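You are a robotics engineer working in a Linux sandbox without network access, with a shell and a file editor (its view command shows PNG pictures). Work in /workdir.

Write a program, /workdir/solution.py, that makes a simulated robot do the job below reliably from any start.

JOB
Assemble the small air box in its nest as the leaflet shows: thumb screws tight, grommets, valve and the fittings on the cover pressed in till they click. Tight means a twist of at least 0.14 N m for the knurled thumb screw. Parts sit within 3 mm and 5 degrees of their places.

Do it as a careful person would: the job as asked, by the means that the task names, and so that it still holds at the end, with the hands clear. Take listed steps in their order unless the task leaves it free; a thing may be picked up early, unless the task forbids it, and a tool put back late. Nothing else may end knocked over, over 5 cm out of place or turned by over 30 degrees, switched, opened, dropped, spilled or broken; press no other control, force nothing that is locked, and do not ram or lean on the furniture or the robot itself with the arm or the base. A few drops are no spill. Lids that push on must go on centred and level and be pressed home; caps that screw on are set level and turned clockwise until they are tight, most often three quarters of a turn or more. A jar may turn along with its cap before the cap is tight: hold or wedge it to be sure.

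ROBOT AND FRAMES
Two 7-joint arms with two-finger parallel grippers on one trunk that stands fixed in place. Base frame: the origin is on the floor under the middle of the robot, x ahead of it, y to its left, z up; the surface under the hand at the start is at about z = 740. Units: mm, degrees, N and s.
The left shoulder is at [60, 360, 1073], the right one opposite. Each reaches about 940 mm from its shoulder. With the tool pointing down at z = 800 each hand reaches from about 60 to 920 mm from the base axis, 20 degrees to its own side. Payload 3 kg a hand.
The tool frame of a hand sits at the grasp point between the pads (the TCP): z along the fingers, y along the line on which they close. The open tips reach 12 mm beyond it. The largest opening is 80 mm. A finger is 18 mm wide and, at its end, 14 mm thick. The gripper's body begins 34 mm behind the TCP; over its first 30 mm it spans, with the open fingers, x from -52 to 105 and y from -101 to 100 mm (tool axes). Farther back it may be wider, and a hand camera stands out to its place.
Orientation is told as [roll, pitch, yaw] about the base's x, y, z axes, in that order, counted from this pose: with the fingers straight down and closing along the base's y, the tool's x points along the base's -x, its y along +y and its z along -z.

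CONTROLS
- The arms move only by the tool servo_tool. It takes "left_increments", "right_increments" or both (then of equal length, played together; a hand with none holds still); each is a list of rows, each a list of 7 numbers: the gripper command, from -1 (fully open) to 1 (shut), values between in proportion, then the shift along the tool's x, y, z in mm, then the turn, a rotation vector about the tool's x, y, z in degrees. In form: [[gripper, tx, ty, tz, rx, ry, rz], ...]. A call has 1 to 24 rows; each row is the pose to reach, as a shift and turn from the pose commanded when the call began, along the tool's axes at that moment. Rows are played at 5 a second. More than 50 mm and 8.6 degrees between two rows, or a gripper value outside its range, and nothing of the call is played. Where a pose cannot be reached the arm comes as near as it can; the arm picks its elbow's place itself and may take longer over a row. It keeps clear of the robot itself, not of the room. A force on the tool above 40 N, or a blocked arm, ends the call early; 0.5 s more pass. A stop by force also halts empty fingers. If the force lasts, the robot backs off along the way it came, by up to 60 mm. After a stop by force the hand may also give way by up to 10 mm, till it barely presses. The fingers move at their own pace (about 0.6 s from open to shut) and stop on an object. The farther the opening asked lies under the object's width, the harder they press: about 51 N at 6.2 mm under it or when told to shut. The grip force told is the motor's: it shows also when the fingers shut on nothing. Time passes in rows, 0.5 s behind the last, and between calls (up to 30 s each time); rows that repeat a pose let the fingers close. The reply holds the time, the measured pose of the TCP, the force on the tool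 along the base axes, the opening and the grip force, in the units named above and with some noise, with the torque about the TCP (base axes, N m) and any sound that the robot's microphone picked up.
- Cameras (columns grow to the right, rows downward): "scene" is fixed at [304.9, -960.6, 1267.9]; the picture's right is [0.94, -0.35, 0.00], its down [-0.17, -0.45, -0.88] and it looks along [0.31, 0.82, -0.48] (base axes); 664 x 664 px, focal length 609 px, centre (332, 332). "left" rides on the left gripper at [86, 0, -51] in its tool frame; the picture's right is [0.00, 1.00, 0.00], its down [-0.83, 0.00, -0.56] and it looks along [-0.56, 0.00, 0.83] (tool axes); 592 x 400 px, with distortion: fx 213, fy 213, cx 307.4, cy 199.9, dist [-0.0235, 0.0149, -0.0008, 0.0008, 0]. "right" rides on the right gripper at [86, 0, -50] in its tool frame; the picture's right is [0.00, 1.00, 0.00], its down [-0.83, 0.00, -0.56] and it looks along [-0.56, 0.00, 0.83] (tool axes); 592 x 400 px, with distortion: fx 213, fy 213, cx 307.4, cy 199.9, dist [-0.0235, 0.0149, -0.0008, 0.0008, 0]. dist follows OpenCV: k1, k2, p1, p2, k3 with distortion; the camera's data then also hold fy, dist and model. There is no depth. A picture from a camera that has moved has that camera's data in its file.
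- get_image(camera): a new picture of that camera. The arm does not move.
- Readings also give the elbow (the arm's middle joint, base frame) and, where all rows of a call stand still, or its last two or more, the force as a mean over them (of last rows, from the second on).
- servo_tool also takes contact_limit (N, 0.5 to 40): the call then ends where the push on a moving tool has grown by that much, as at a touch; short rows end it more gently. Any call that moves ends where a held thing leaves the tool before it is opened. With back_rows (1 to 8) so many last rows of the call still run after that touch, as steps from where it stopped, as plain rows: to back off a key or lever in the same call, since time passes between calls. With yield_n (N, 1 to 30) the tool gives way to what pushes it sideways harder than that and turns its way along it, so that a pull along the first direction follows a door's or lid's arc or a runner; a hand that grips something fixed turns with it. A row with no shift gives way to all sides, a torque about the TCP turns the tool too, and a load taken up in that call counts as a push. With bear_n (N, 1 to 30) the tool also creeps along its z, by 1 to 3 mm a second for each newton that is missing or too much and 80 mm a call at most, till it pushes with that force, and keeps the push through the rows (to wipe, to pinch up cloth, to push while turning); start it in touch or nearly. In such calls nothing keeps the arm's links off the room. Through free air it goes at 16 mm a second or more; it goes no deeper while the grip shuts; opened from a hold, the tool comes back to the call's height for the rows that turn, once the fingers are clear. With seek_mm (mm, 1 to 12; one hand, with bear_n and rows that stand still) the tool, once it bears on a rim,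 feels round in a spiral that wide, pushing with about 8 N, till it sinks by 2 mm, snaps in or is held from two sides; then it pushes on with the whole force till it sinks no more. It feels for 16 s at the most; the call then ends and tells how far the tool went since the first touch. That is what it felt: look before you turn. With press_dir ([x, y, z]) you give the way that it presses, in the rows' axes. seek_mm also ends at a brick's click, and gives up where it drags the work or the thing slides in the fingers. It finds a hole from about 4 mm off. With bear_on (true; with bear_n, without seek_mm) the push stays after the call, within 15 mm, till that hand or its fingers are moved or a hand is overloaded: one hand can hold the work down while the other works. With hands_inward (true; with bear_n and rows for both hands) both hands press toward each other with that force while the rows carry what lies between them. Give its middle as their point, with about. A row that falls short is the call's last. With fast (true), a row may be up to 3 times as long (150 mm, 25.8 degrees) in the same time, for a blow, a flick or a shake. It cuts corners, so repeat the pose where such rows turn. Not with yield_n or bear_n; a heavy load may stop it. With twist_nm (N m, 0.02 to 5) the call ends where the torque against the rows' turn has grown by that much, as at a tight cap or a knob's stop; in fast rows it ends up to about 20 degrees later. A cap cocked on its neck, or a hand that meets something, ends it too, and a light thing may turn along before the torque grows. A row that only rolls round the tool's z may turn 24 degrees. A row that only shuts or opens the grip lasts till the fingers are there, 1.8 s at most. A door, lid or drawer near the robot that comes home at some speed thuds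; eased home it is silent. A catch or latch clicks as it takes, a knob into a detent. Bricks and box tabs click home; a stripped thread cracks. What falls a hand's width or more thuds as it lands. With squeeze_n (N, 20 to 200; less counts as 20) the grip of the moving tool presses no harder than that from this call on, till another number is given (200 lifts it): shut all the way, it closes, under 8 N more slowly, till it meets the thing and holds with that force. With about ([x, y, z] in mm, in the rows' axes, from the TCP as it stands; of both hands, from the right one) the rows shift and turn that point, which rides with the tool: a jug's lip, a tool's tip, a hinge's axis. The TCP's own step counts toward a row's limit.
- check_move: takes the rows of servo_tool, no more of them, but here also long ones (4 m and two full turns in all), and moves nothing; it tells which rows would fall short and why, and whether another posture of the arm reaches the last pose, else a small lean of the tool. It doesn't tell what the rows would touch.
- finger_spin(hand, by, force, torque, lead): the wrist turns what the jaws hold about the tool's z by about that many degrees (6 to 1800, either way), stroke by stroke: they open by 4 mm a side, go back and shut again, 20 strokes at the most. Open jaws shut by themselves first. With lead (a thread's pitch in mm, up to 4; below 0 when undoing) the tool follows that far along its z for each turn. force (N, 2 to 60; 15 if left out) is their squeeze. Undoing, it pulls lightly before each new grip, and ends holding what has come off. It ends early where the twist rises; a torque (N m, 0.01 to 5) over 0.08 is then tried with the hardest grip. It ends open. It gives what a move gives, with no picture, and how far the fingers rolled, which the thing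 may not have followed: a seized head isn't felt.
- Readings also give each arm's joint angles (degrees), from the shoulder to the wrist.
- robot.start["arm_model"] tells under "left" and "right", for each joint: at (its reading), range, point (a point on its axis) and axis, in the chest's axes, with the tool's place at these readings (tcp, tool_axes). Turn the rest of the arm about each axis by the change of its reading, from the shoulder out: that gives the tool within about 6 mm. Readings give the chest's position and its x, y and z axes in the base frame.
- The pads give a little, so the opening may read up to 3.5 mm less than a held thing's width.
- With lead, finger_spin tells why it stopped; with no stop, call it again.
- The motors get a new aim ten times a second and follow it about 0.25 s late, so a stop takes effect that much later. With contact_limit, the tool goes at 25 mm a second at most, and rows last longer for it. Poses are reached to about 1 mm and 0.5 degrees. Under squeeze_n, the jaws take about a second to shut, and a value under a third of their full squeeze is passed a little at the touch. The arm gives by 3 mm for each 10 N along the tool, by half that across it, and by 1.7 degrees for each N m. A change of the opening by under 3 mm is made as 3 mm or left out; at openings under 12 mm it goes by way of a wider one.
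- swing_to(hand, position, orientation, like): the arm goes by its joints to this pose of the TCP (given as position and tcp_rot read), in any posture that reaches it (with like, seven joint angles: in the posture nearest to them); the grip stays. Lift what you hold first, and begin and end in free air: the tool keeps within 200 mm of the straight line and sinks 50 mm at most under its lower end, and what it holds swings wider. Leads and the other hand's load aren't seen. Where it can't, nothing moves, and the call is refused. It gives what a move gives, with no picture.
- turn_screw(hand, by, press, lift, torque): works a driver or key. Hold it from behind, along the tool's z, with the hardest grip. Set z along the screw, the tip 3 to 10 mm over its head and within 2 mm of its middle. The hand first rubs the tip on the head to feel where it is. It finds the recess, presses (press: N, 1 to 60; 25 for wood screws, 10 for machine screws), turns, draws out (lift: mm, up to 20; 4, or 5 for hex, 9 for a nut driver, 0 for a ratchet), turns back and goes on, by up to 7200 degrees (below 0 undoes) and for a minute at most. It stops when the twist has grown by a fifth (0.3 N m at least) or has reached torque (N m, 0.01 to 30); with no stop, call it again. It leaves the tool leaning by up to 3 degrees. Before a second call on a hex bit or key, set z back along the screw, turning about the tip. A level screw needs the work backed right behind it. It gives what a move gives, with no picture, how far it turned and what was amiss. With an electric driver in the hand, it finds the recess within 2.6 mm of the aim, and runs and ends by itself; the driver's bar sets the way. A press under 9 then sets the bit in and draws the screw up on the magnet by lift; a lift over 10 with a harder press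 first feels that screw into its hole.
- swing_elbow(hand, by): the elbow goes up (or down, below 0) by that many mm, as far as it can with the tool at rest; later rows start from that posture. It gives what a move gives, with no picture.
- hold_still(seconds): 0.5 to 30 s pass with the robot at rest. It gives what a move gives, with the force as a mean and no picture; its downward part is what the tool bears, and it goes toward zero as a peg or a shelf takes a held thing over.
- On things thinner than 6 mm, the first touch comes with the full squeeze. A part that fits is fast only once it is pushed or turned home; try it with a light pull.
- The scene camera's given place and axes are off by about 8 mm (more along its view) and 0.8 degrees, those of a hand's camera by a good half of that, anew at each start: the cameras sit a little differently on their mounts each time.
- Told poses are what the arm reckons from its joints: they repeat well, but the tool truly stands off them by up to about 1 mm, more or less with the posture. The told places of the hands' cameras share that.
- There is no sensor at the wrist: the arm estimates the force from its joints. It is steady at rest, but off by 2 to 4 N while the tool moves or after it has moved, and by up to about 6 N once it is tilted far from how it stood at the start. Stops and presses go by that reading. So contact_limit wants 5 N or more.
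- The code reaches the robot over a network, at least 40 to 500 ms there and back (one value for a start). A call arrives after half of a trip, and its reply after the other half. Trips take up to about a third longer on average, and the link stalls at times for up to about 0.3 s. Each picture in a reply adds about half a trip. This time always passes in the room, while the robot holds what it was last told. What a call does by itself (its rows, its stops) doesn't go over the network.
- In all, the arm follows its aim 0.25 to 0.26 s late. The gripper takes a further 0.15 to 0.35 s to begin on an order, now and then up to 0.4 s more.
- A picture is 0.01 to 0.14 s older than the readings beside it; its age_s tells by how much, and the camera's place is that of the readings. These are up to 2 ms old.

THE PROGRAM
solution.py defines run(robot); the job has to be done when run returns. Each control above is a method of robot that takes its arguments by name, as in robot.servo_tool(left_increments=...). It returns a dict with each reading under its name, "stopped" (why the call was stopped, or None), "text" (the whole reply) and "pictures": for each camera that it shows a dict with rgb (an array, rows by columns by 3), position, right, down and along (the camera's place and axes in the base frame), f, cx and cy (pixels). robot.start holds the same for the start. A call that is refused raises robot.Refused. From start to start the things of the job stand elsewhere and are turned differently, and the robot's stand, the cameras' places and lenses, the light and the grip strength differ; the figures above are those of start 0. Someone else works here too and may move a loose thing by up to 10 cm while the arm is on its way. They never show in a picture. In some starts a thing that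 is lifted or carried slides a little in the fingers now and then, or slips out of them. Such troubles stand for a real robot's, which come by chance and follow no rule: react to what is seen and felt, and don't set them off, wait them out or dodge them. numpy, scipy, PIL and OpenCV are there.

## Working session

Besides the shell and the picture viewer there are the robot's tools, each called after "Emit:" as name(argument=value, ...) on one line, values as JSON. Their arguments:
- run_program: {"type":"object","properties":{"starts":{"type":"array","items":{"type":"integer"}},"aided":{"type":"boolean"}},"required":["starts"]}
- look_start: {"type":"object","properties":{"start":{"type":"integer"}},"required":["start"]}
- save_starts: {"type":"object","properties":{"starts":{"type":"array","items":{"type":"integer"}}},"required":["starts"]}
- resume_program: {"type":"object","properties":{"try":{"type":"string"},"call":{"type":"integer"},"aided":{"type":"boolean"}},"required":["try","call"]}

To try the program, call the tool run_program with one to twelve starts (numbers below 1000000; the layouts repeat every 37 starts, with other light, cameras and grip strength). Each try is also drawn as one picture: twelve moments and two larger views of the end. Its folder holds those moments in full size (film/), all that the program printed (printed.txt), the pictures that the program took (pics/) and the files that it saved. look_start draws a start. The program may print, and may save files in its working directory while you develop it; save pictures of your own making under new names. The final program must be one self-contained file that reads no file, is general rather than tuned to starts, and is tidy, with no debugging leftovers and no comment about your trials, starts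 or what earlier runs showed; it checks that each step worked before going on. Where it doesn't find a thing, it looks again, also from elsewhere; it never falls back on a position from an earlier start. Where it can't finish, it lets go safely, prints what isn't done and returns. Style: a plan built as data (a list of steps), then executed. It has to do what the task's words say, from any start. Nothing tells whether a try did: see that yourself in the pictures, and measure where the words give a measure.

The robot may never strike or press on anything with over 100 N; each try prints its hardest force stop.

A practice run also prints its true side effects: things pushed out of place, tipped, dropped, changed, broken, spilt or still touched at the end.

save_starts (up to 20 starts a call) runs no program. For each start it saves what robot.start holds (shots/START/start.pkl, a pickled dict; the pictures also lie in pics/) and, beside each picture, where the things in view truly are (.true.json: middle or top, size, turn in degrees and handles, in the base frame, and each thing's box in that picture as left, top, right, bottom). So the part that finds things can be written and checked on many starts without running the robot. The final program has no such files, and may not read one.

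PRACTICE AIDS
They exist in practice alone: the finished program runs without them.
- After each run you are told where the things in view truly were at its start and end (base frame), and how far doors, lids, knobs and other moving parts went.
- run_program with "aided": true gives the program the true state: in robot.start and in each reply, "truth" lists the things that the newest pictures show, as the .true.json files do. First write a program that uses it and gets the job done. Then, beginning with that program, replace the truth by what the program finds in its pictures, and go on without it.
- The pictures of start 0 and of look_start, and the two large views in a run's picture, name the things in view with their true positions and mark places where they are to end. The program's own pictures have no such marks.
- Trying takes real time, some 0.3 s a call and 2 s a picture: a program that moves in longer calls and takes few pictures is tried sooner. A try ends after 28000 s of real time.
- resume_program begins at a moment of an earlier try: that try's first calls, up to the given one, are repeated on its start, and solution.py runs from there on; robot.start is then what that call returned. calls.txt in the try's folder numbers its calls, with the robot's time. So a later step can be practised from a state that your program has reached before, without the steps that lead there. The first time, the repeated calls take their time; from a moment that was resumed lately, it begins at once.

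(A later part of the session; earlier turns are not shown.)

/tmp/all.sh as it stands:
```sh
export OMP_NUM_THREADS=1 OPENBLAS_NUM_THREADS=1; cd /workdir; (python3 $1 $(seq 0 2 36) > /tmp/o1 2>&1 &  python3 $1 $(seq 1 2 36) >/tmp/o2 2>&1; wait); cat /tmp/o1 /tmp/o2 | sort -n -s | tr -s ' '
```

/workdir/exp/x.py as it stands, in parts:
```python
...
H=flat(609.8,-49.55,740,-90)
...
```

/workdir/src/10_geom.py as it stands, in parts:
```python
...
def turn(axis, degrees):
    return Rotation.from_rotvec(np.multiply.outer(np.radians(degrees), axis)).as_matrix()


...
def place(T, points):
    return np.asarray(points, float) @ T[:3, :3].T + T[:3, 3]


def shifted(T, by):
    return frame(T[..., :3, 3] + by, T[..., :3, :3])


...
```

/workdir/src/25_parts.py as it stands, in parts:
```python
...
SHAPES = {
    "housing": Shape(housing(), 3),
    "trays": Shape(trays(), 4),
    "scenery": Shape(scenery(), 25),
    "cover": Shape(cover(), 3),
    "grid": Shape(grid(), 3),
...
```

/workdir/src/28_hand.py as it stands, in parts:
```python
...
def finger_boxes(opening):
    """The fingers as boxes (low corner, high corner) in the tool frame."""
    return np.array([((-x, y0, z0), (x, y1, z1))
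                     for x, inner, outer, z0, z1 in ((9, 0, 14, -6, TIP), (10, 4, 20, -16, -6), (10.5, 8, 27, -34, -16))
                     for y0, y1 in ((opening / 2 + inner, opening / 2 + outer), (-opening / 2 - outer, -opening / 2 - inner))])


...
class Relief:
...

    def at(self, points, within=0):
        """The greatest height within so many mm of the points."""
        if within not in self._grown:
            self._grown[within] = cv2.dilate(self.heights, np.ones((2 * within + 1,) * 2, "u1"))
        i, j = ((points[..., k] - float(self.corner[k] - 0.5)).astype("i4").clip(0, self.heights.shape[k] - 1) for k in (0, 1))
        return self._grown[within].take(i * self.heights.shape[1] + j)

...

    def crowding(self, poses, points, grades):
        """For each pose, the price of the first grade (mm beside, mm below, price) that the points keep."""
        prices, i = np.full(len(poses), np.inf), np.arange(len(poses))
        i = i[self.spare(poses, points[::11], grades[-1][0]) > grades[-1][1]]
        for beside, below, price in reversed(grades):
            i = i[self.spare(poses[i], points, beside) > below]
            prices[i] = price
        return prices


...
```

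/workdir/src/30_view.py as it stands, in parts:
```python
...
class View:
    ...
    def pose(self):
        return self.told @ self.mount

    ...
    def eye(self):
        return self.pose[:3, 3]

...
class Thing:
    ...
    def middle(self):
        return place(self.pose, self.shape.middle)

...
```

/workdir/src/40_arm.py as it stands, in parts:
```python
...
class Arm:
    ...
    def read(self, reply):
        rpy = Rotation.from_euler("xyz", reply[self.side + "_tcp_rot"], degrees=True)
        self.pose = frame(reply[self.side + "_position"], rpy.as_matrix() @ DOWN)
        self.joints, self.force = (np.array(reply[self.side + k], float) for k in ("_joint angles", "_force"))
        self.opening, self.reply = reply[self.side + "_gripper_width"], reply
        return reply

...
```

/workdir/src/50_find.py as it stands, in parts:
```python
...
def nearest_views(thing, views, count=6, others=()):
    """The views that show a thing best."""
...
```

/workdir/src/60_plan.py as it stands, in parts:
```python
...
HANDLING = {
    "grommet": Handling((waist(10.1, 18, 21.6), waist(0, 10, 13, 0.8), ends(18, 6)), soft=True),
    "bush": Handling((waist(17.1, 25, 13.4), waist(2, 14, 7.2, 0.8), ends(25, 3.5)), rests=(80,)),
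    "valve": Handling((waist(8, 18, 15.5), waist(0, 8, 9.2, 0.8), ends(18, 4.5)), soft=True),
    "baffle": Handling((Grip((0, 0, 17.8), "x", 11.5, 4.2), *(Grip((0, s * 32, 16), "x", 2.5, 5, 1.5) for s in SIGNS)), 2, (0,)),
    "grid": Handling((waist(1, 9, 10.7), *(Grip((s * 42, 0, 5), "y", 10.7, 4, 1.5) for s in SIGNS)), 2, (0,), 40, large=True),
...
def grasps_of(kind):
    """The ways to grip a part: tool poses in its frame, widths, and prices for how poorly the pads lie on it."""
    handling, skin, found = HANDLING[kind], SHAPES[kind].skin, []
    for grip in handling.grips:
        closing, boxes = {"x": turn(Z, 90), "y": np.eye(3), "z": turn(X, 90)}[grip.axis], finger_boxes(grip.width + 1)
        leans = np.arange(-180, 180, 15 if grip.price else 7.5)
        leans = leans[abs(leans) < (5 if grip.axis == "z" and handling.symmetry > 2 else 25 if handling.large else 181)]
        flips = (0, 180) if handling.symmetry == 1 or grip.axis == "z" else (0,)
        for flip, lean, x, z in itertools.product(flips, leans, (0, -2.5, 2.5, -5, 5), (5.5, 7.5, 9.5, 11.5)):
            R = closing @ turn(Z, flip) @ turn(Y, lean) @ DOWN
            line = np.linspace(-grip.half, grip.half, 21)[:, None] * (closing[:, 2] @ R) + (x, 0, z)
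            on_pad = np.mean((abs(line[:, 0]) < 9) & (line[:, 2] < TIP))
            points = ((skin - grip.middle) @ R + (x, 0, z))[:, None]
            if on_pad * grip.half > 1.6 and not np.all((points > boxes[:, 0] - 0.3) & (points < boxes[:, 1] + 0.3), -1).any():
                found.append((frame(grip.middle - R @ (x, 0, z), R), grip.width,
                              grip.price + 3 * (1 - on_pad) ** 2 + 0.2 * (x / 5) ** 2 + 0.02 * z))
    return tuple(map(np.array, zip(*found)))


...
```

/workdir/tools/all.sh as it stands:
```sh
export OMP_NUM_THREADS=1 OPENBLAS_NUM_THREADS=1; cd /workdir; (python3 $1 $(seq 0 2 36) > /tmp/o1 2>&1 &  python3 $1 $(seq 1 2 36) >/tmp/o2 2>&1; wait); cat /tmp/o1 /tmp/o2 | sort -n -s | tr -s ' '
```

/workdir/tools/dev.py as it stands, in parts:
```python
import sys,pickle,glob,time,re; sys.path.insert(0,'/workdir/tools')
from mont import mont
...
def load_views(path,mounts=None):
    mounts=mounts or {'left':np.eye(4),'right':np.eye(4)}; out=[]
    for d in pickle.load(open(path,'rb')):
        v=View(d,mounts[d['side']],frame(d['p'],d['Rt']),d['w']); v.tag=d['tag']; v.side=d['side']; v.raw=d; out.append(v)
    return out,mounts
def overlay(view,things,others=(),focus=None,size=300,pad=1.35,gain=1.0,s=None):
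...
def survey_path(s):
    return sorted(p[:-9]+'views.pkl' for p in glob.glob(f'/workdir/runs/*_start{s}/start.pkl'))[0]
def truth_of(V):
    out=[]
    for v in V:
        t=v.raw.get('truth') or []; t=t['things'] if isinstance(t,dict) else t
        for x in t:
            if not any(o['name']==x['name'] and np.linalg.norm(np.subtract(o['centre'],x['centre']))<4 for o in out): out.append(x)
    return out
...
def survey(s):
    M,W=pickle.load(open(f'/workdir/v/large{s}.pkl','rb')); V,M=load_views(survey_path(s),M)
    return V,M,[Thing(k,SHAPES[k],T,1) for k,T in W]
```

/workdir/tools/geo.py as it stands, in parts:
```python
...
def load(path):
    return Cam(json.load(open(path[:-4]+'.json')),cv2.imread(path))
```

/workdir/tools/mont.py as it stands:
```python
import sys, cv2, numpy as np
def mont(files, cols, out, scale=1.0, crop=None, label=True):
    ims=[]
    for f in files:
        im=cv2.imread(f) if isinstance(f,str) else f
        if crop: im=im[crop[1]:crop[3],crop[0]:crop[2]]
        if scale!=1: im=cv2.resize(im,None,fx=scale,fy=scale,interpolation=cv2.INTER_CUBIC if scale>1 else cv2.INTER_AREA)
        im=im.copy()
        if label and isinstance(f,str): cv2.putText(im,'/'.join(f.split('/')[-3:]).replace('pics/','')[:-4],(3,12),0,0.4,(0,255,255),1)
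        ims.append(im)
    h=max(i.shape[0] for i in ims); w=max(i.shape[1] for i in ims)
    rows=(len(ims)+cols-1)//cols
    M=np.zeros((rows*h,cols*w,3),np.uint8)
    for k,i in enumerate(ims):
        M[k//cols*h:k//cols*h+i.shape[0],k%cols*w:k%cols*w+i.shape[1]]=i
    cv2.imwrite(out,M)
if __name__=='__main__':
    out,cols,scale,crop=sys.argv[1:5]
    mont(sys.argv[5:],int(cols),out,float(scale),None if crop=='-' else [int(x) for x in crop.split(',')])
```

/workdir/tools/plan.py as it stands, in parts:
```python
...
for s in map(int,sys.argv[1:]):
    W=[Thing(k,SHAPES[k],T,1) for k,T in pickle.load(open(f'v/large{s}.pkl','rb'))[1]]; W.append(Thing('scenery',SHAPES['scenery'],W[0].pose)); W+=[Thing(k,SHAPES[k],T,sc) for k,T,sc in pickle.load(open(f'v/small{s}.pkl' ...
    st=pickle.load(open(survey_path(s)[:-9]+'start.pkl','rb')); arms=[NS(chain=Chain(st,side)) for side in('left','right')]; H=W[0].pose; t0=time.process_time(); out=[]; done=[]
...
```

```bash
cd /workdir && python3 - <<'EOF'
p='src/28_hand.py'; s=open(p).read()
a=s.index("    def at(self, points"); b=s.index("    def crowding")
s=s[:a]+'''    def grown(self, within):
        """The greatest heights within so many mm."""
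        if within not in self._grown:
            self._grown[within] = cv2.dilate(self.heights, np.ones((2 * within + 1,) * 2, "u1"))
        return self._grown[within]

    def at(self, points, within=0):
        i, j = ((points[..., k] - self.corner[k] + 0.5).astype("i4").clip(0, self.heights.shape[k] - 1) for k in (0, 1))
        return self.grown(within)[i, j]

    def spare(self, poses, points, within):
        """For each pose, how far the points that ride on it stay above the relief."""
        spare, points = np.zeros(len(poses)), np.c_[points, np.ones(len(points))].T.astype("f4")
        poses = shifted(poses, -np.r_[self.corner, 0]).astype("f4")
        for first in range(0, len(poses), 100):
            x, y, z = (poses[first:first + 100, k] @ points for k in range(3))
            below = cv2.remap(self.grown(within), y, x, cv2.INTER_NEAREST, borderMode=cv2.BORDER_REPLICATE)
            spare[first:first + 100] = np.min(z - below, 1)
        return spare

'''+s[b:]
open(p,'w').write(s)
p='src/60_plan.py'; s=open(p).read()
s=s.replace('''        closing, boxes = {"x": turn(Z, 90), "y": np.eye(3), "z": turn(X, 90)}[grip.axis], finger_boxes(grip.width + 1)
''','''        closing, boxes = {"x": turn(Z, 90), "y": np.eye(3), "z": turn(X, 90)}[grip.axis], finger_boxes(grip.width + 1)
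        skin = SHAPES[kind].skin - grip.middle
        skin = skin[(abs(skin @ closing[:, 1]) > grip.width / 2) & (np.linalg.norm(skin, axis=1) < 65)]
''').replace("handling, skin, found = HANDLING[kind], SHAPES[kind].skin, []","handling, found = HANDLING[kind], []").replace("((skin - grip.middle) @ R + (x, 0, z))","(skin @ R + (x, 0, z))")
open(p,'w').write(s)
EOF
time tools/all.sh tools/plan.py > /tmp/plan_all; cut -c1-330 /tmp/plan_all | sed 's/np.int64//g; s/\* | //g'
```

```text
0 19s FAIL screw [ 37. 105. 11.] t90 [(0), (931)]
1 20s *
2 17s baff [276. 344. 11.] t0:w2d15-d15(6.2)
3 17s grid [-332. 266. 4.] t0:w11d17-d15(6.4) | scre [-159. 193. 8.] t75:w21u48r15-d37(9.7) | FAIL screw [269. 294. 8.] t75 [(0), (897)] | bung [156. 184. 10.] t0:w16d13r11-d7(6.1)
4 24s FAIL grommet [-379. 7. 9.] t180 [(85), (538)] | valv [-371. 83. 8.] t90:w18d11r11-d0(4.0)>w16d29-u44(2.3)>w16u8-u8(1.9) | *
5 22s grom [158. 194. 11.] t11:w22d15r15-d15(7.7) | valv [-317. 108. 11.] t146:w16u41-d15(0.8)>w16u44-d29(2.4)>w16u8-u8(1.9) | scre [229. 225. 8.] t75:w21u38r13-d30(8.4)
6 19s FAIL grommet [-273. 190. 9.] t180 [(85), (543)] | FAIL screw [242. 266. 8.] t75 [(0), (934)]
7 26s FAIL grommet [-46. 84. 13.] t164 [(24), (444)] | FAIL valve [155. 141. 9.] t162 [(24), (74)] | scre [239. 284. 11.] t90:w11u45r8-u52(7.5)>w21d30-u45(1.0) | FAIL screw [-156. 184. 11.] t90 [(6), (960)]
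8 15s valv [-320. 221. 8.] t90:w16d15r15-d0(5.2)>w16d29-u44(2.3)>w16u8-u7(1.9) | *
9 18s FAIL bush [-100. 227. 6.] t90 [(0), (562)] | valv [-294. 38. 8.] t90:w16u13r11-u7(2.2)>w16d29-u44(2.3)>w16d8-d8(1.9)
10 9s *
11 21s scre [-124. 106. 8.] t75:w21d18r11-u52(8.3) | bung [404. 267. 11.] t180:w10u61-d30(7.3)>w16u45-d45(2.0)
12 12s scre [-161. 186. 8.] t75:w21u38r18-d45(5.9)
13 18s scre [-157. 195. 8.] t75:w21d17r16-d83(7.9) | bung [154. 200. 10.] t0:w16u23r22-u7(8.4) | sens [241. 244. 9.] t90:w40u25r10-u23(8.1)>w40u44-d37(2.1)
14 17s FAIL grommet [-269. 240. 9.] t180 [(85), (447)] | scre [-230. 260. 8.] t75:w21d23-u52(7.0)
15 16s valv [-302. 237. 8.] t90:w16u13r11-u8(5.3)>w16d29-u44(2.3)>w16u8-u8(2.9)
16 18s valv [-345. 88. 8.] t90:w16u8-u7(0.2)>w16d29-u44(2.3)>w16u8-u7(1.9) | FAIL baffle [271. 315. 11.] t0 [(0), (334)] | scre [157. 126. 11.] t90:w21d17r15-d23(5.8)>w21d30-u45(1.0) | FAIL screw [-96. 107. 8.] t75 [(0), (897)]
17 9s 
18 13s FAIL sensor [42. 67. 36.] t51 [(0), (1643)]
19 17s scre [-158. 195. 8.] t75:w21u41r10-d38(5.6) | none sensor
20 22s bush [158. 123. 6.] t80:w25d16-d12r10(13.6)>w13u35-d45(1.2) | FAIL sensor [156. 205. 12.] t0 [(3), (1620)]
21 17s FAIL screw [-155. 192. 8.] t75 [(0), (952)]
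22 12s 
23 15s *
24 15s 
25 12s *
26 16s FAIL grommet [250. 255. 9.] t180 [(78), (538)]
27 23s scre [-160. 147. 8.] t75:w21d38r18-u45(5.9) | scre [158. 203. 7.] t75:w21d17r13-d82(7.0)
28 12s *
29 12s 
30 12s valv [-334. 209. 9.] t180:w9d30-u52(4.8)>w16d29-u44(2.3)>w16u8-u8(1.9)
31 31s FAIL grommet [-293. 191. 9.] t180 [(85), (89), (461), (395)] | FAIL grommet [-184. 185. 9.] t180 [(89), (461)] | valv [-234. 133. 9.] t84:w18u16-d0(3.0)>w16d29-u44(2.3)>w16d8-d7(1.9) | FAIL screw [ 75. 101. 11.] t90 [(0), (816)] | *
32 16s scre [257. 325. 11.] t90:w11d19r17-d15(8.0)>w21u30-d45(1.0)
33 20s FAIL grommet [264. 75. 9.] t180 [(121), (503)] | *
34 16s scre [-190. 209. 11.] t90:w21u35r13-d60(7.1) | elbo [257. 303. 8.] t90:w30u52-u52(8.7)>w34d29-u53(2.3) | none cap
35 14s bung [156. 198. 10.] t0:w16d22r22-d0(8.8) | sens [295. 312. 9.] t90:w40u45-u45(7.7)>w40u44-d38(2.1)
36 18s FAIL screw [242. 329. 11.] t90 [(4), (952)] | FAIL cap [411. 214. 14.] t180 [(132), (836)]
real	5m28.188s
user	10m27.757s
sys	0m0.746s
```

```bash
cd /workdir && export OMP_NUM_THREADS=1 OPENBLAS_NUM_THREADS=1
cat > tools/case.py <<'EOF'
import sys; sys.path.insert(0,'/workdir/tools')
from dev import *
ims=[]
for a in sys.argv[1:]:
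    s,x,y=map(int,a.split(',')); V,M,W=survey(s); H=W[0].pose; F=[Thing(k,SHAPES[k],T,sc) for k,T,sc in pickle.load(open(f'v/small{s}.pkl','rb'))]
    p=place(H,(x,y,10)); t=min(F,key=lambda t:np.linalg.norm(t.middle-p)); print(s,t.kind,t.middle.round(),'axis',t.pose[:3,2],'H',H[:2,3].round())
    v=nearest_views(t,V,1,W)[0]; im=overlay(v,[t],W,size=300,pad=3.5,gain=1.3); cv2.putText(im,a,(2,12),0,0.45,(0,255,255),1); ims.append(im)
mont(ims,5,'v/b.png',1)
EOF
python3 tools/case.py 0,37,105 31,75,101 16,-96,107 3,269,294 6,242,266 36,242,329 7,-156,184 21,-155,192 9,-100,227 16,271,315 20,156,205 7,-46,84 7,155,141 20,158,123 0,158,208
```

```text
0 screw [714. -86. 751.] axis [-0.18 -0.98  0.  ] H [610. -49.]
31 screw [ 711. -126.  751.] axis [0.16 0.99 0.  ] H [610. -51.]
16 screw [717. 197. 748.] axis [-0.3  -0.92  0.26] H [610. 101.]
3 screw [ 905. -169.  748.] axis [-0.06  0.96  0.26] H [611. 100.]
6 screw [ 824. -191.  748.] axis [ 0.57 -0.78  0.26] H [559.  51.]
36 screw [ 887. -243.  751.] axis [ 1.   -0.04 -0.  ] H [558.  -0.]
7 screw [744. 105. 751.] axis [-0.96  0.27  0.  ] H [560. -51.]
21 screw [752. 153. 748.] axis [-0.92  0.31  0.26] H [560.  -1.]
9 bush [785.  50. 746.] axis [ 0.98 -0.19  0.  ] H [559. -51.]
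16 baffle [ 925. -171.  751.] axis [-0.  0.  1.] H [610. 101.]
20 sensor [ 764. -155.  752.] axis [-0. -0.  1.] H [558.   1.]
7 grommet [644.  -4. 753.] axis [-0.28  0.05 -0.96] H [560. -51.]
7 valve [ 701. -206.  749.] axis [ 0.29 -0.09 -0.95] H [560. -51.]
20 bush [ 682. -157.  746.] axis [-0.96  0.2   0.17] H [558.   1.]
0 grommet [ 818. -207.  758.] axis [-0.01  0.49  0.87] H [610. -49.]
```

View /workdir/v/b.png

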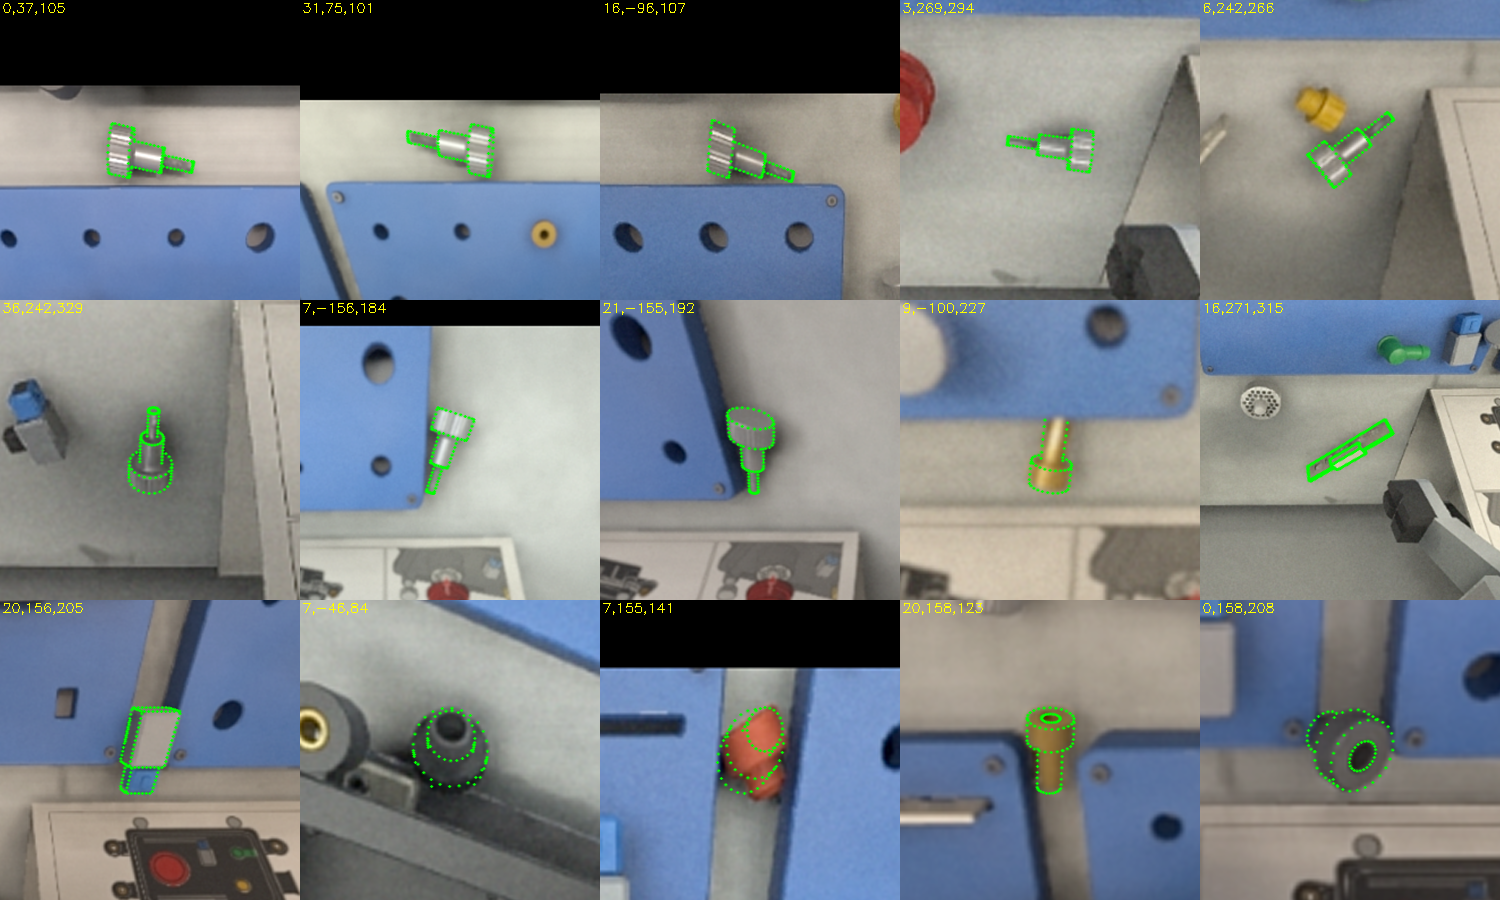

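```bash
cd /workdir && export OMP_NUM_THREADS=1 OPENBLAS_NUM_THREADS=1
python3 - <<'EOF'
import sys; sys.path.insert(0,'/workdir/tools')
from dev import *
import collections
for s in range(37):
    V,M=load_views(survey_path(s)); T=truth_of(V); c=collections.Counter(t['name'] for t in T)
    lim={'brass bush':3,'mounting grommet':3,'knurled thumb screw':4}
    ex={k:[np.round(t['centre']).tolist() for t in T if t['name']==k] for k,n in c.items() if n>lim.get(k,1)}
    if ex: print(s,ex)
print(T[0])
EOF
```

```text
{'name': 'water baffle', 'centre': [697.0, -232.0, 753.0], 'size': [12.0, 112.0, 22.0], 'yaw': 0.0, 'tilt': 0, 'foot_top_z': [742.0, 764.0]}
```

```bash
cd /workdir && wc -l src/*.py && cat src/10_geom.py src/20_shape.py src/25_parts.py
```

```text
   83 src/10_geom.py
  150 src/20_shape.py
   93 src/25_parts.py
   89 src/28_hand.py
  222 src/30_view.py
  101 src/40_arm.py
  312 src/50_find.py
  166 src/60_plan.py
 1216 total
import functools
import itertools
from dataclasses import dataclass, field

import cv2
import numpy as np
from scipy import ndimage, sparse
from scipy.spatial import cKDTree
from scipy.spatial.transform import Rotation

cv2.setNumThreads(1)

# ------------------------------------------------------------------ geometry

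X, Y, Z = np.eye(3)
DOWN = np.diag([-1.0, 1.0, -1.0])       # the tool's axes at roll = pitch = yaw = 0
TABLE = 740.0


def unit(v):
    return v / np.maximum(np.linalg.norm(v, axis=-1, keepdims=True), 1e-9)


def turn(axis, degrees):
    return Rotation.from_rotvec(np.multiply.outer(np.radians(degrees), axis)).as_matrix()


def rotvec(R):
    return Rotation.from_matrix(R).as_rotvec(degrees=True)


def angle(a, b):
    return np.degrees(np.arccos(np.clip(np.sum(unit(a) * unit(b), -1), -1, 1)))


def swing(a, b):
    """The least rotation that takes direction a to direction b."""
    axis = np.cross(a, b)
    if np.linalg.norm(axis) < 1e-6:
        axis = np.cross(a, X if abs(a[0]) < 0.9 else Y)
    return turn(unit(axis), angle(a, b))


def frame(p=(0, 0, 0), R=np.eye(3)):
    T = np.zeros(np.broadcast_shapes(np.shape(p)[:-1], np.shape(R)[:-2]) + (4, 4))
    T[..., :3, :3], T[..., :3, 3], T[..., 3, 3] = R, p, 1
    return T


def flat(x, y, z, yaw=0.0):
    return frame((x, y, z), turn(Z, yaw))


def inverse(T):
    R = np.swapaxes(T[..., :3, :3], -1, -2)
    return frame(-(R @ T[..., :3, 3:])[..., 0], R)


def place(T, points):
    return np.asarray(points, float) @ T[:3, :3].T + T[:3, 3]


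def shifted(T, by):
    return frame(T[..., :3, 3] + by, T[..., :3, :3])


def twisted(T, R, about):
    """T turned by R about a point."""
    return frame(about + R @ (T[:3, 3] - about), R @ T[:3, :3])


def heading(T):
    return np.degrees(np.arctan2(T[1, 0], T[0, 0]))


def tilt(T):
    return angle(T[..., :3, 2], Z)


def gap(A, B):
    """Distance and angle between two frames."""
    return np.linalg.norm(A[:3, 3] - B[:3, 3]), np.linalg.norm(rotvec(A[:3, :3].T @ B[:3, :3]))


# -------------------------------------------------------------------- shapes

class Piece:
    """A convex body between two polygons. It hides and blocks if solid, and shows edges if drawn."""

    def __init__(self, low, high, at=(0, 0), T=np.eye(4), solid=True, drawn=True, hole=False, colour=None):
        self.low, self.high = place(T, low + (*at, 0)), place(T, high + (*at, 0))
        self.solid, self.drawn, self.hole, self.colour = solid and not hole, drawn, hole, colour
        self.up = T[:3, 2]
        self.sides = unit(np.cross(np.roll(self.low, -1, 0) - self.low, self.high - self.low))
        self.normals = np.vstack([self.sides, self.up, -self.up])
        self.offsets = np.sum(self.normals * np.vstack([self.low, self.high[0], self.low[0]]), 1)

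    def depth(self, points):
        return np.min(self.offsets - points @ self.normals.T, axis=1)

    def wire(self):
        """The corners, and points along the long edges."""
        edges = self.edges(30)
        return np.vstack([self.low, self.high, edges[edges[:, -1] > 20, :3]])

    def edges(self, step):
        """Rows of point, tangent, the two faces' normals and the length that each stands for."""
        up = np.broadcast_to(self.up, self.low.shape)
        sets = [(self.high, np.roll(self.high, -1, 0), up, up if self.hole else self.sides)]
        if not self.hole:
            sets += [(self.low, np.roll(self.low, -1, 0), -up, self.sides),
                     (self.low, self.high, np.roll(self.sides, 1, 0), self.sides)]
        a, b, n1, n2 = map(np.vstack, zip(*sets))
        length = np.linalg.norm(b - a, axis=1)
        count = np.maximum(1, (length / step + 0.43).astype(int))
        i = np.repeat(np.arange(len(a)), count)
        t = np.concatenate([(np.arange(n) + 0.5) / n for n in count])[:, None]
        return np.c_[a[i] + (b - a)[i] * t, unit(b - a)[i], n1[i], n2[i], (length / count)[i]]

    def surface(self, step):
        """Rows of point and normal, spread over the faces."""
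        def spread(a, b, count):
            return a + (b - a) * np.linspace(0, 1, count)[:, None, None]

        def count(a, b):
            return int(np.linalg.norm(a - b, axis=-1).max() / step) + 2

        rows = []
        for i, normal in enumerate(self.sides):
            a, b = np.array([self.low[i], self.high[i]]), np.array([self.low[i - len(self.low) + 1],
                                                                     self.high[i - len(self.low) + 1]])
            rims = spread(a, b, count(a, b))[:-1]
            rows.append((spread(rims[:, 0], rims[:, 1], count(*a)), normal))
        rims = np.vstack([wall[[0, -1]].transpose(1, 0, 2) for wall, _ in rows])
        for rim, normal in ((rims[:, 0], -self.up), (rims[:, 1], self.up)):
            rows.append((spread(rim, rim.mean(0), count(rim, rim.mean(0))), normal))
        rows = np.vstack([np.c_[p.reshape(-1, 3), np.tile(n, (p.size // 3, 1))] for p, n in rows])
        cells = np.c_[np.round(rows[:, :3] / (0.8 * step)), np.round(rows[:, 3:] @ self.up)]
        return rows[np.sort(np.unique(cells, axis=0, return_index=True)[1])]


def rod(z0, z1, d0, d1=None, sides=24, **options):
    """A cylinder or cone, by its heights and diameters."""
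    a = (np.arange(sides) + 0.5) * 2 * np.pi / sides
    ring = np.c_[np.cos(a), np.sin(a), 0 * a] / (1 + np.cos(np.pi / sides))
    return Piece(ring * d0 + z0 * Z, ring * (d1 or d0) + z1 * Z, **options)


def slab(z0, z1, lx, ly, corner=0.0, taper=0.0, **options):
    """A block, by its heights and sides; its corners may be round and its top smaller."""
    def outline(less, z):
        points = []
        for k, sign in enumerate(((1, 1), (-1, 1), (-1, -1), (1, -1))):
            for a in np.radians(90 * k + np.linspace(0, 90, 5 if corner else 1)):
                middle = np.multiply(sign, (lx / 2 - corner - less, ly / 2 - corner - less))
                points.append((middle[0] + corner * np.cos(a), middle[1] + corner * np.sin(a), z))
        return np.array(points)
    return Piece(outline(0, z0), outline(taper, z1), **options)


def bore(z, d, deep=30, **options):
    return rod(z - deep, z, d, hole=True, **options)


def window(z, lx, ly, corner=0.0, deep=1, **options):
    return slab(z - deep, z, lx, ly, corner, hole=True, **options)


def lathe(*steps):
    """Rods stacked along z; each step is (height of its top, diameter[, top diameter])."""
    return [rod(z0, *step) for z0, step in zip([0] + [s[0] for s in steps], steps)]


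ALONG_X = frame(R=turn(Y, 90))          # lays a piece's z along x; its "at" is then (-z, y)


class Shape:
    """A rigid thing: samples of its edges and its surface, and the planes that bound it."""

    def __init__(self, pieces, step=2.0):
        self.solids, self.holes = [p for p in pieces if p.solid], [p for p in pieces if p.hole]
        self.normals = np.vstack([p.normals for p in self.solids])
        self.offsets = np.concatenate([p.offsets for p in self.solids])
        self.firsts = np.cumsum([0] + [len(p.offsets) for p in self.solids[:-1]])
        drawn = [(p, p.edges(step)) for p in pieces if p.drawn]
        rows = np.vstack([e for _, e in drawn])
        holes = np.concatenate([[p.hole] * len(e) for p, e in drawn])
        keep = self.depth(rows[:, :3] + 0.2 * unit(rows[:, 6:9] + rows[:, 9:12])) < 0
        for a, b in ((6, 9), (9, 6)):       # where pieces join flush there is no edge
            keep &= holes | (self.depth(rows[:, :3] + 0.4 * rows[:, a:a + 3] - 0.1 * rows[:, b:b + 3]) < 0) \
                | (np.sum(rows[:, 6:9] * rows[:, 9:12], 1) > 0.8)
        self.points, self.tangents, self.face1, self.face2, self.lengths = np.split(rows[keep], [3, 6, 9, 12], 1)
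        self.lengths = self.lengths[:, 0]
        self.sharp = holes[keep] | (np.sum(self.face1 * self.face2, 1) < 0.8)
        faces = [(p, p.surface(max(step, 2.5))) for p in self.solids]
        rows = np.vstack([s for _, s in faces])
        outer = self.depth(rows[:, :3] + 0.3 * rows[:, 3:]) < 0
        self.skin, self.skin_normals = rows[outer, :3], rows[outer, 3:]
        self.skin_colours = np.array([p.colour or "" for p, s in faces for _ in s])[outer]
        self.middle = (self.skin.min(0) + self.skin.max(0)) / 2
        self.radius = np.linalg.norm(self.skin - self.middle, axis=1).max()

    def depth(self, points):
        """How far points lie inside the shape (below 0: outside)."""
        return np.max([p.depth(points) for p in self.solids], axis=0)

    def blocks(self, points, deeper):
        """Which points lie that deep in the shape, and not in one of its holes."""
        inside = self.depth(points) > deeper
        for hole in self.holes:
            inside[inside] = hole.depth(points[inside]) < -deeper
        return inside

    def hides(self, points, eye, slack=0.3):
        """Which points the shape hides from the eye (both in the shape's frame)."""
        if not len(points):
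            return np.zeros(0, bool)
        normals, room = self.normals.astype("f4"), (self.offsets - slack - self.normals @ eye).astype("f4")
        closing = (points - eye).astype("f4") @ normals.T
        t = room / np.where(np.abs(closing) < 1e-6, np.float32(1e-6), closing)
        enter = np.maximum.reduceat(np.where(closing <= -1e-6, t, np.float32(0)), self.firsts, axis=1)
        leave = np.minimum.reduceat(np.where(closing > -1e-6, t, np.float32(1)), self.firsts, axis=1)
        return np.any(enter < leave, axis=1)

    def outline(self, eye):
        """The edge samples that the eye sees, and which of them are on the silhouette."""
        sight = eye - self.points
        front1, front2 = np.sum(self.face1 * sight, 1) > 0, np.sum(self.face2 * sight, 1) > 0
        i = np.flatnonzero((front1 != front2) | (self.sharp & front1))
        i = i[~self.hides(self.points[i], eye)]
        return i, (front1 != front2)[i]


# --------------------------------------------------------------------- parts
# A part's z points up once it is fitted, and its origin is the middle of its underside.

SIGNS = (1, -1)
LUGS = [(70 * a, 77.1 * b) for a in SIGNS for b in SIGNS]
EARS = [(-118, -34), (118, -34), (118, 34)]
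VALVE_BOSS, BUNG_BOSS, ELBOW_BOSS, SENSOR_BOSS, TUBE = (-55.9, -22.1), (-47.3, 27.6), (-57.6, -23.3), (-12.1, -18.1), (46, 0)


def walls(z0, z1, lx, ly, thick):
    """Four unseen walls inside a rectangle."""
    return [slab(z0, z1, lx - 6, thick, at=(0, s * (ly - thick) / 2), drawn=False) for s in SIGNS] \
        + [slab(z0, z1, thick, ly - 6, at=(s * (lx - thick) / 2, 0), drawn=False) for s in SIGNS]


def housing():
    pieces = [slab(0, 7.7, 282, 150.2, 7, colour="steel"), slab(7.7, 9.5, 178, 118, drawn=False),
              slab(59, 62, 195.7, 135.7, 11.8, solid=False), window(62, 174.5, 114.5, 7),
              rod(9.5, 19.3, 19.3, at=VALVE_BOSS), bore(19.3, 10.9, at=VALVE_BOSS),
              rod(-121, -88, 34, T=ALONG_X, at=(-33, 24)), *walls(9.5, 59, 180, 120, 3), *walls(59, 62, 195.7, 135.7, 10.6)]
    for at in LUGS:
        pieces += [rod(45, 62.2, 17.5, at=at, sides=16), bore(62.2, 4.4, at=at, sides=16)]
    for x, y in EARS:
        pieces += [rod(21, 24.8, 29.8, at=(x, y)), bore(24.8, 15.5, at=(x, y)),
                   slab(21, 24.8, 28, 25, at=(np.sign(x) * 104, y), drawn=False),
                   slab(24.8, 36, 13, 25, at=(np.sign(x) * 96.5, y), drawn=False)]
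    for x, s in itertools.product((-74, -21.2, -14.8, 30, 74), SIGNS):
        pieces.append(slab(9.5, 33.3, 2.7, 7, at=(x, s * 53.8)))
    return pieces


def cover():
    pieces = [slab(0, 7, 195.6, 135.6, 11.7), slab(7, 22.7, 180, 120, 11, taper=5), rod(22.7, 57.6, 44, at=TUBE),
              bore(57.6, 41.2, at=TUBE), slab(22.7, 31.7, 18.3, 24.1, 2, at=SENSOR_BOSS),
              window(31.7, 9.4, 13.5, deep=14, at=SENSOR_BOSS)]
    for at in LUGS:
        pieces += [rod(0, 10, 17.2, at=at, sides=16), bore(10, 6.1, at=at, sides=16)]
    for at in (BUNG_BOSS, ELBOW_BOSS):
        pieces += [rod(22.7, 31.5, 19, 16, at=at, sides=16), bore(31.5, 11.6, at=at, sides=16)]
    return pieces


def grid():
    pieces = [slab(0, 8.6, 171.1, 111.1, 6.7, solid=False), window(8.6, 164.1, 104.1, 3), slab(0, 9, 164, 10.7),
              *walls(0, 8.6, 171.1, 111.1, 3.5)]
    for s in SIGNS:
        pieces += [slab(0, 8, 2.5, 104, at=(s * 27.9, 0)), slab(0, 6, 1.8, 104, at=(s * 57.6, 0))]
        pieces += [slab(0, 6, 54, 1.8, at=(s * 55, t * 27.8)) for t in SIGNS]
    return pieces


def trays():
    """The two trays that are screwed down behind the nest, in the housing's frame."""
    pieces = [slab(0, 19.3, 289.7, 95.9, 6, at=(0, 165.3)), slab(0, 12.3, 249.8, 95.7, 6, at=(290, 165.2)),
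              window(12.3, 114.3, 3.6, deep=12, at=(231.8, 137.1)), window(12.3, 9.6, 13.6, deep=12, at=(198.2, 183.1)),
              bore(12.3, 13, at=(254, 185), sides=16)]
    for y, row in ((142.3, (15, 15, 15, 8.7, 8.7, 8.7)), (188.3, (11, 6.1, 6.1, 6.1, 6.1, 12.9))):
        pieces += [bore(19.3, d, at=(48 * k - 120, y), sides=16) for k, d in enumerate(row)]
    return pieces


def scenery():
    """The leaflet on its stand, the two cartons and the back wall, in the housing's frame."""
    def strip(y0, y1, z):
        return np.array([(211, y1, z), (-211, y1, z), (-211, y0, z), (211, y0, z)])

    return [Piece(strip(234, 437, 0), strip(385, 390, 263)), slab(0, 500, 1500, 20, at=(0, 447)),
            slab(0, 119, 142, 180, T=flat(610.3, 321.5, 0, 93.7), colour="card"),
            slab(0, 85, 130, 200, T=flat(-601.2, 330.8, 0, 83), colour="card")]


SHAPES = {
    "housing": Shape(housing(), 3),
    "trays": Shape(trays(), 4),
    "scenery": Shape(scenery(), 25),
    "cover": Shape(cover(), 3),
    "grid": Shape(grid(), 3),
    "filter": Shape([slab(0, 19.9, 167.2, 106.2, 4, colour="paper"), slab(19.9, 22.7, 185.8, 125.7, 7.8, solid=False),
                     window(22.7, 161.8, 103.8, 3), *walls(19.9, 22.7, 185.8, 125.7, 11.5),
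                     slab(19.9, 22.7, 162, 8, drawn=False), slab(22.7, 36, 50.9, 10.5)], 3),
    "baffle": Shape([slab(0, 21.4, 2.5, 111.5), slab(13.6, 22, 11.5, 39.2)]),
    "grommet": Shape(lathe((10.1, 13), (18, 21.6)) + [bore(18, 9.1)]),
    "bush": Shape(lathe((17.1, 7.2), (25, 13.4)) + [bore(25, 5.4)]),
    "valve": Shape(lathe((8, 9.2), (18, 15.5)) + [bore(18, 8.5)]),
    "screw": Shape(lathe((16.2, 4.9), (32.6, 11), (43, 21.3))),
    "bung": Shape(lathe((8, 10.5), (10, 19), (21, 15.7))),
    "straightener": Shape(lathe((13.5, 39.2), (26, 11.9))),
    "cap": Shape(lathe((1.5, 55.1), (12, 51.1), (26.2, 41.3))),
    "elbow": Shape(lathe((8, 10.8), (10, 18.7), (27.5, 15.7), (30.5, 15.7, 10.7))
                   + [rod(0, 25.8, 10.6, T=ALONG_X, at=(-21.9, 0))]),
    "sensor": Shape([slab(0, 11.1, 12.6, 8.6), slab(11.1, 24.1, 26, 18.1), slab(14.5, 23.1, 14.1, 14.1, at=(20, 0), colour="blue")]),
}
```

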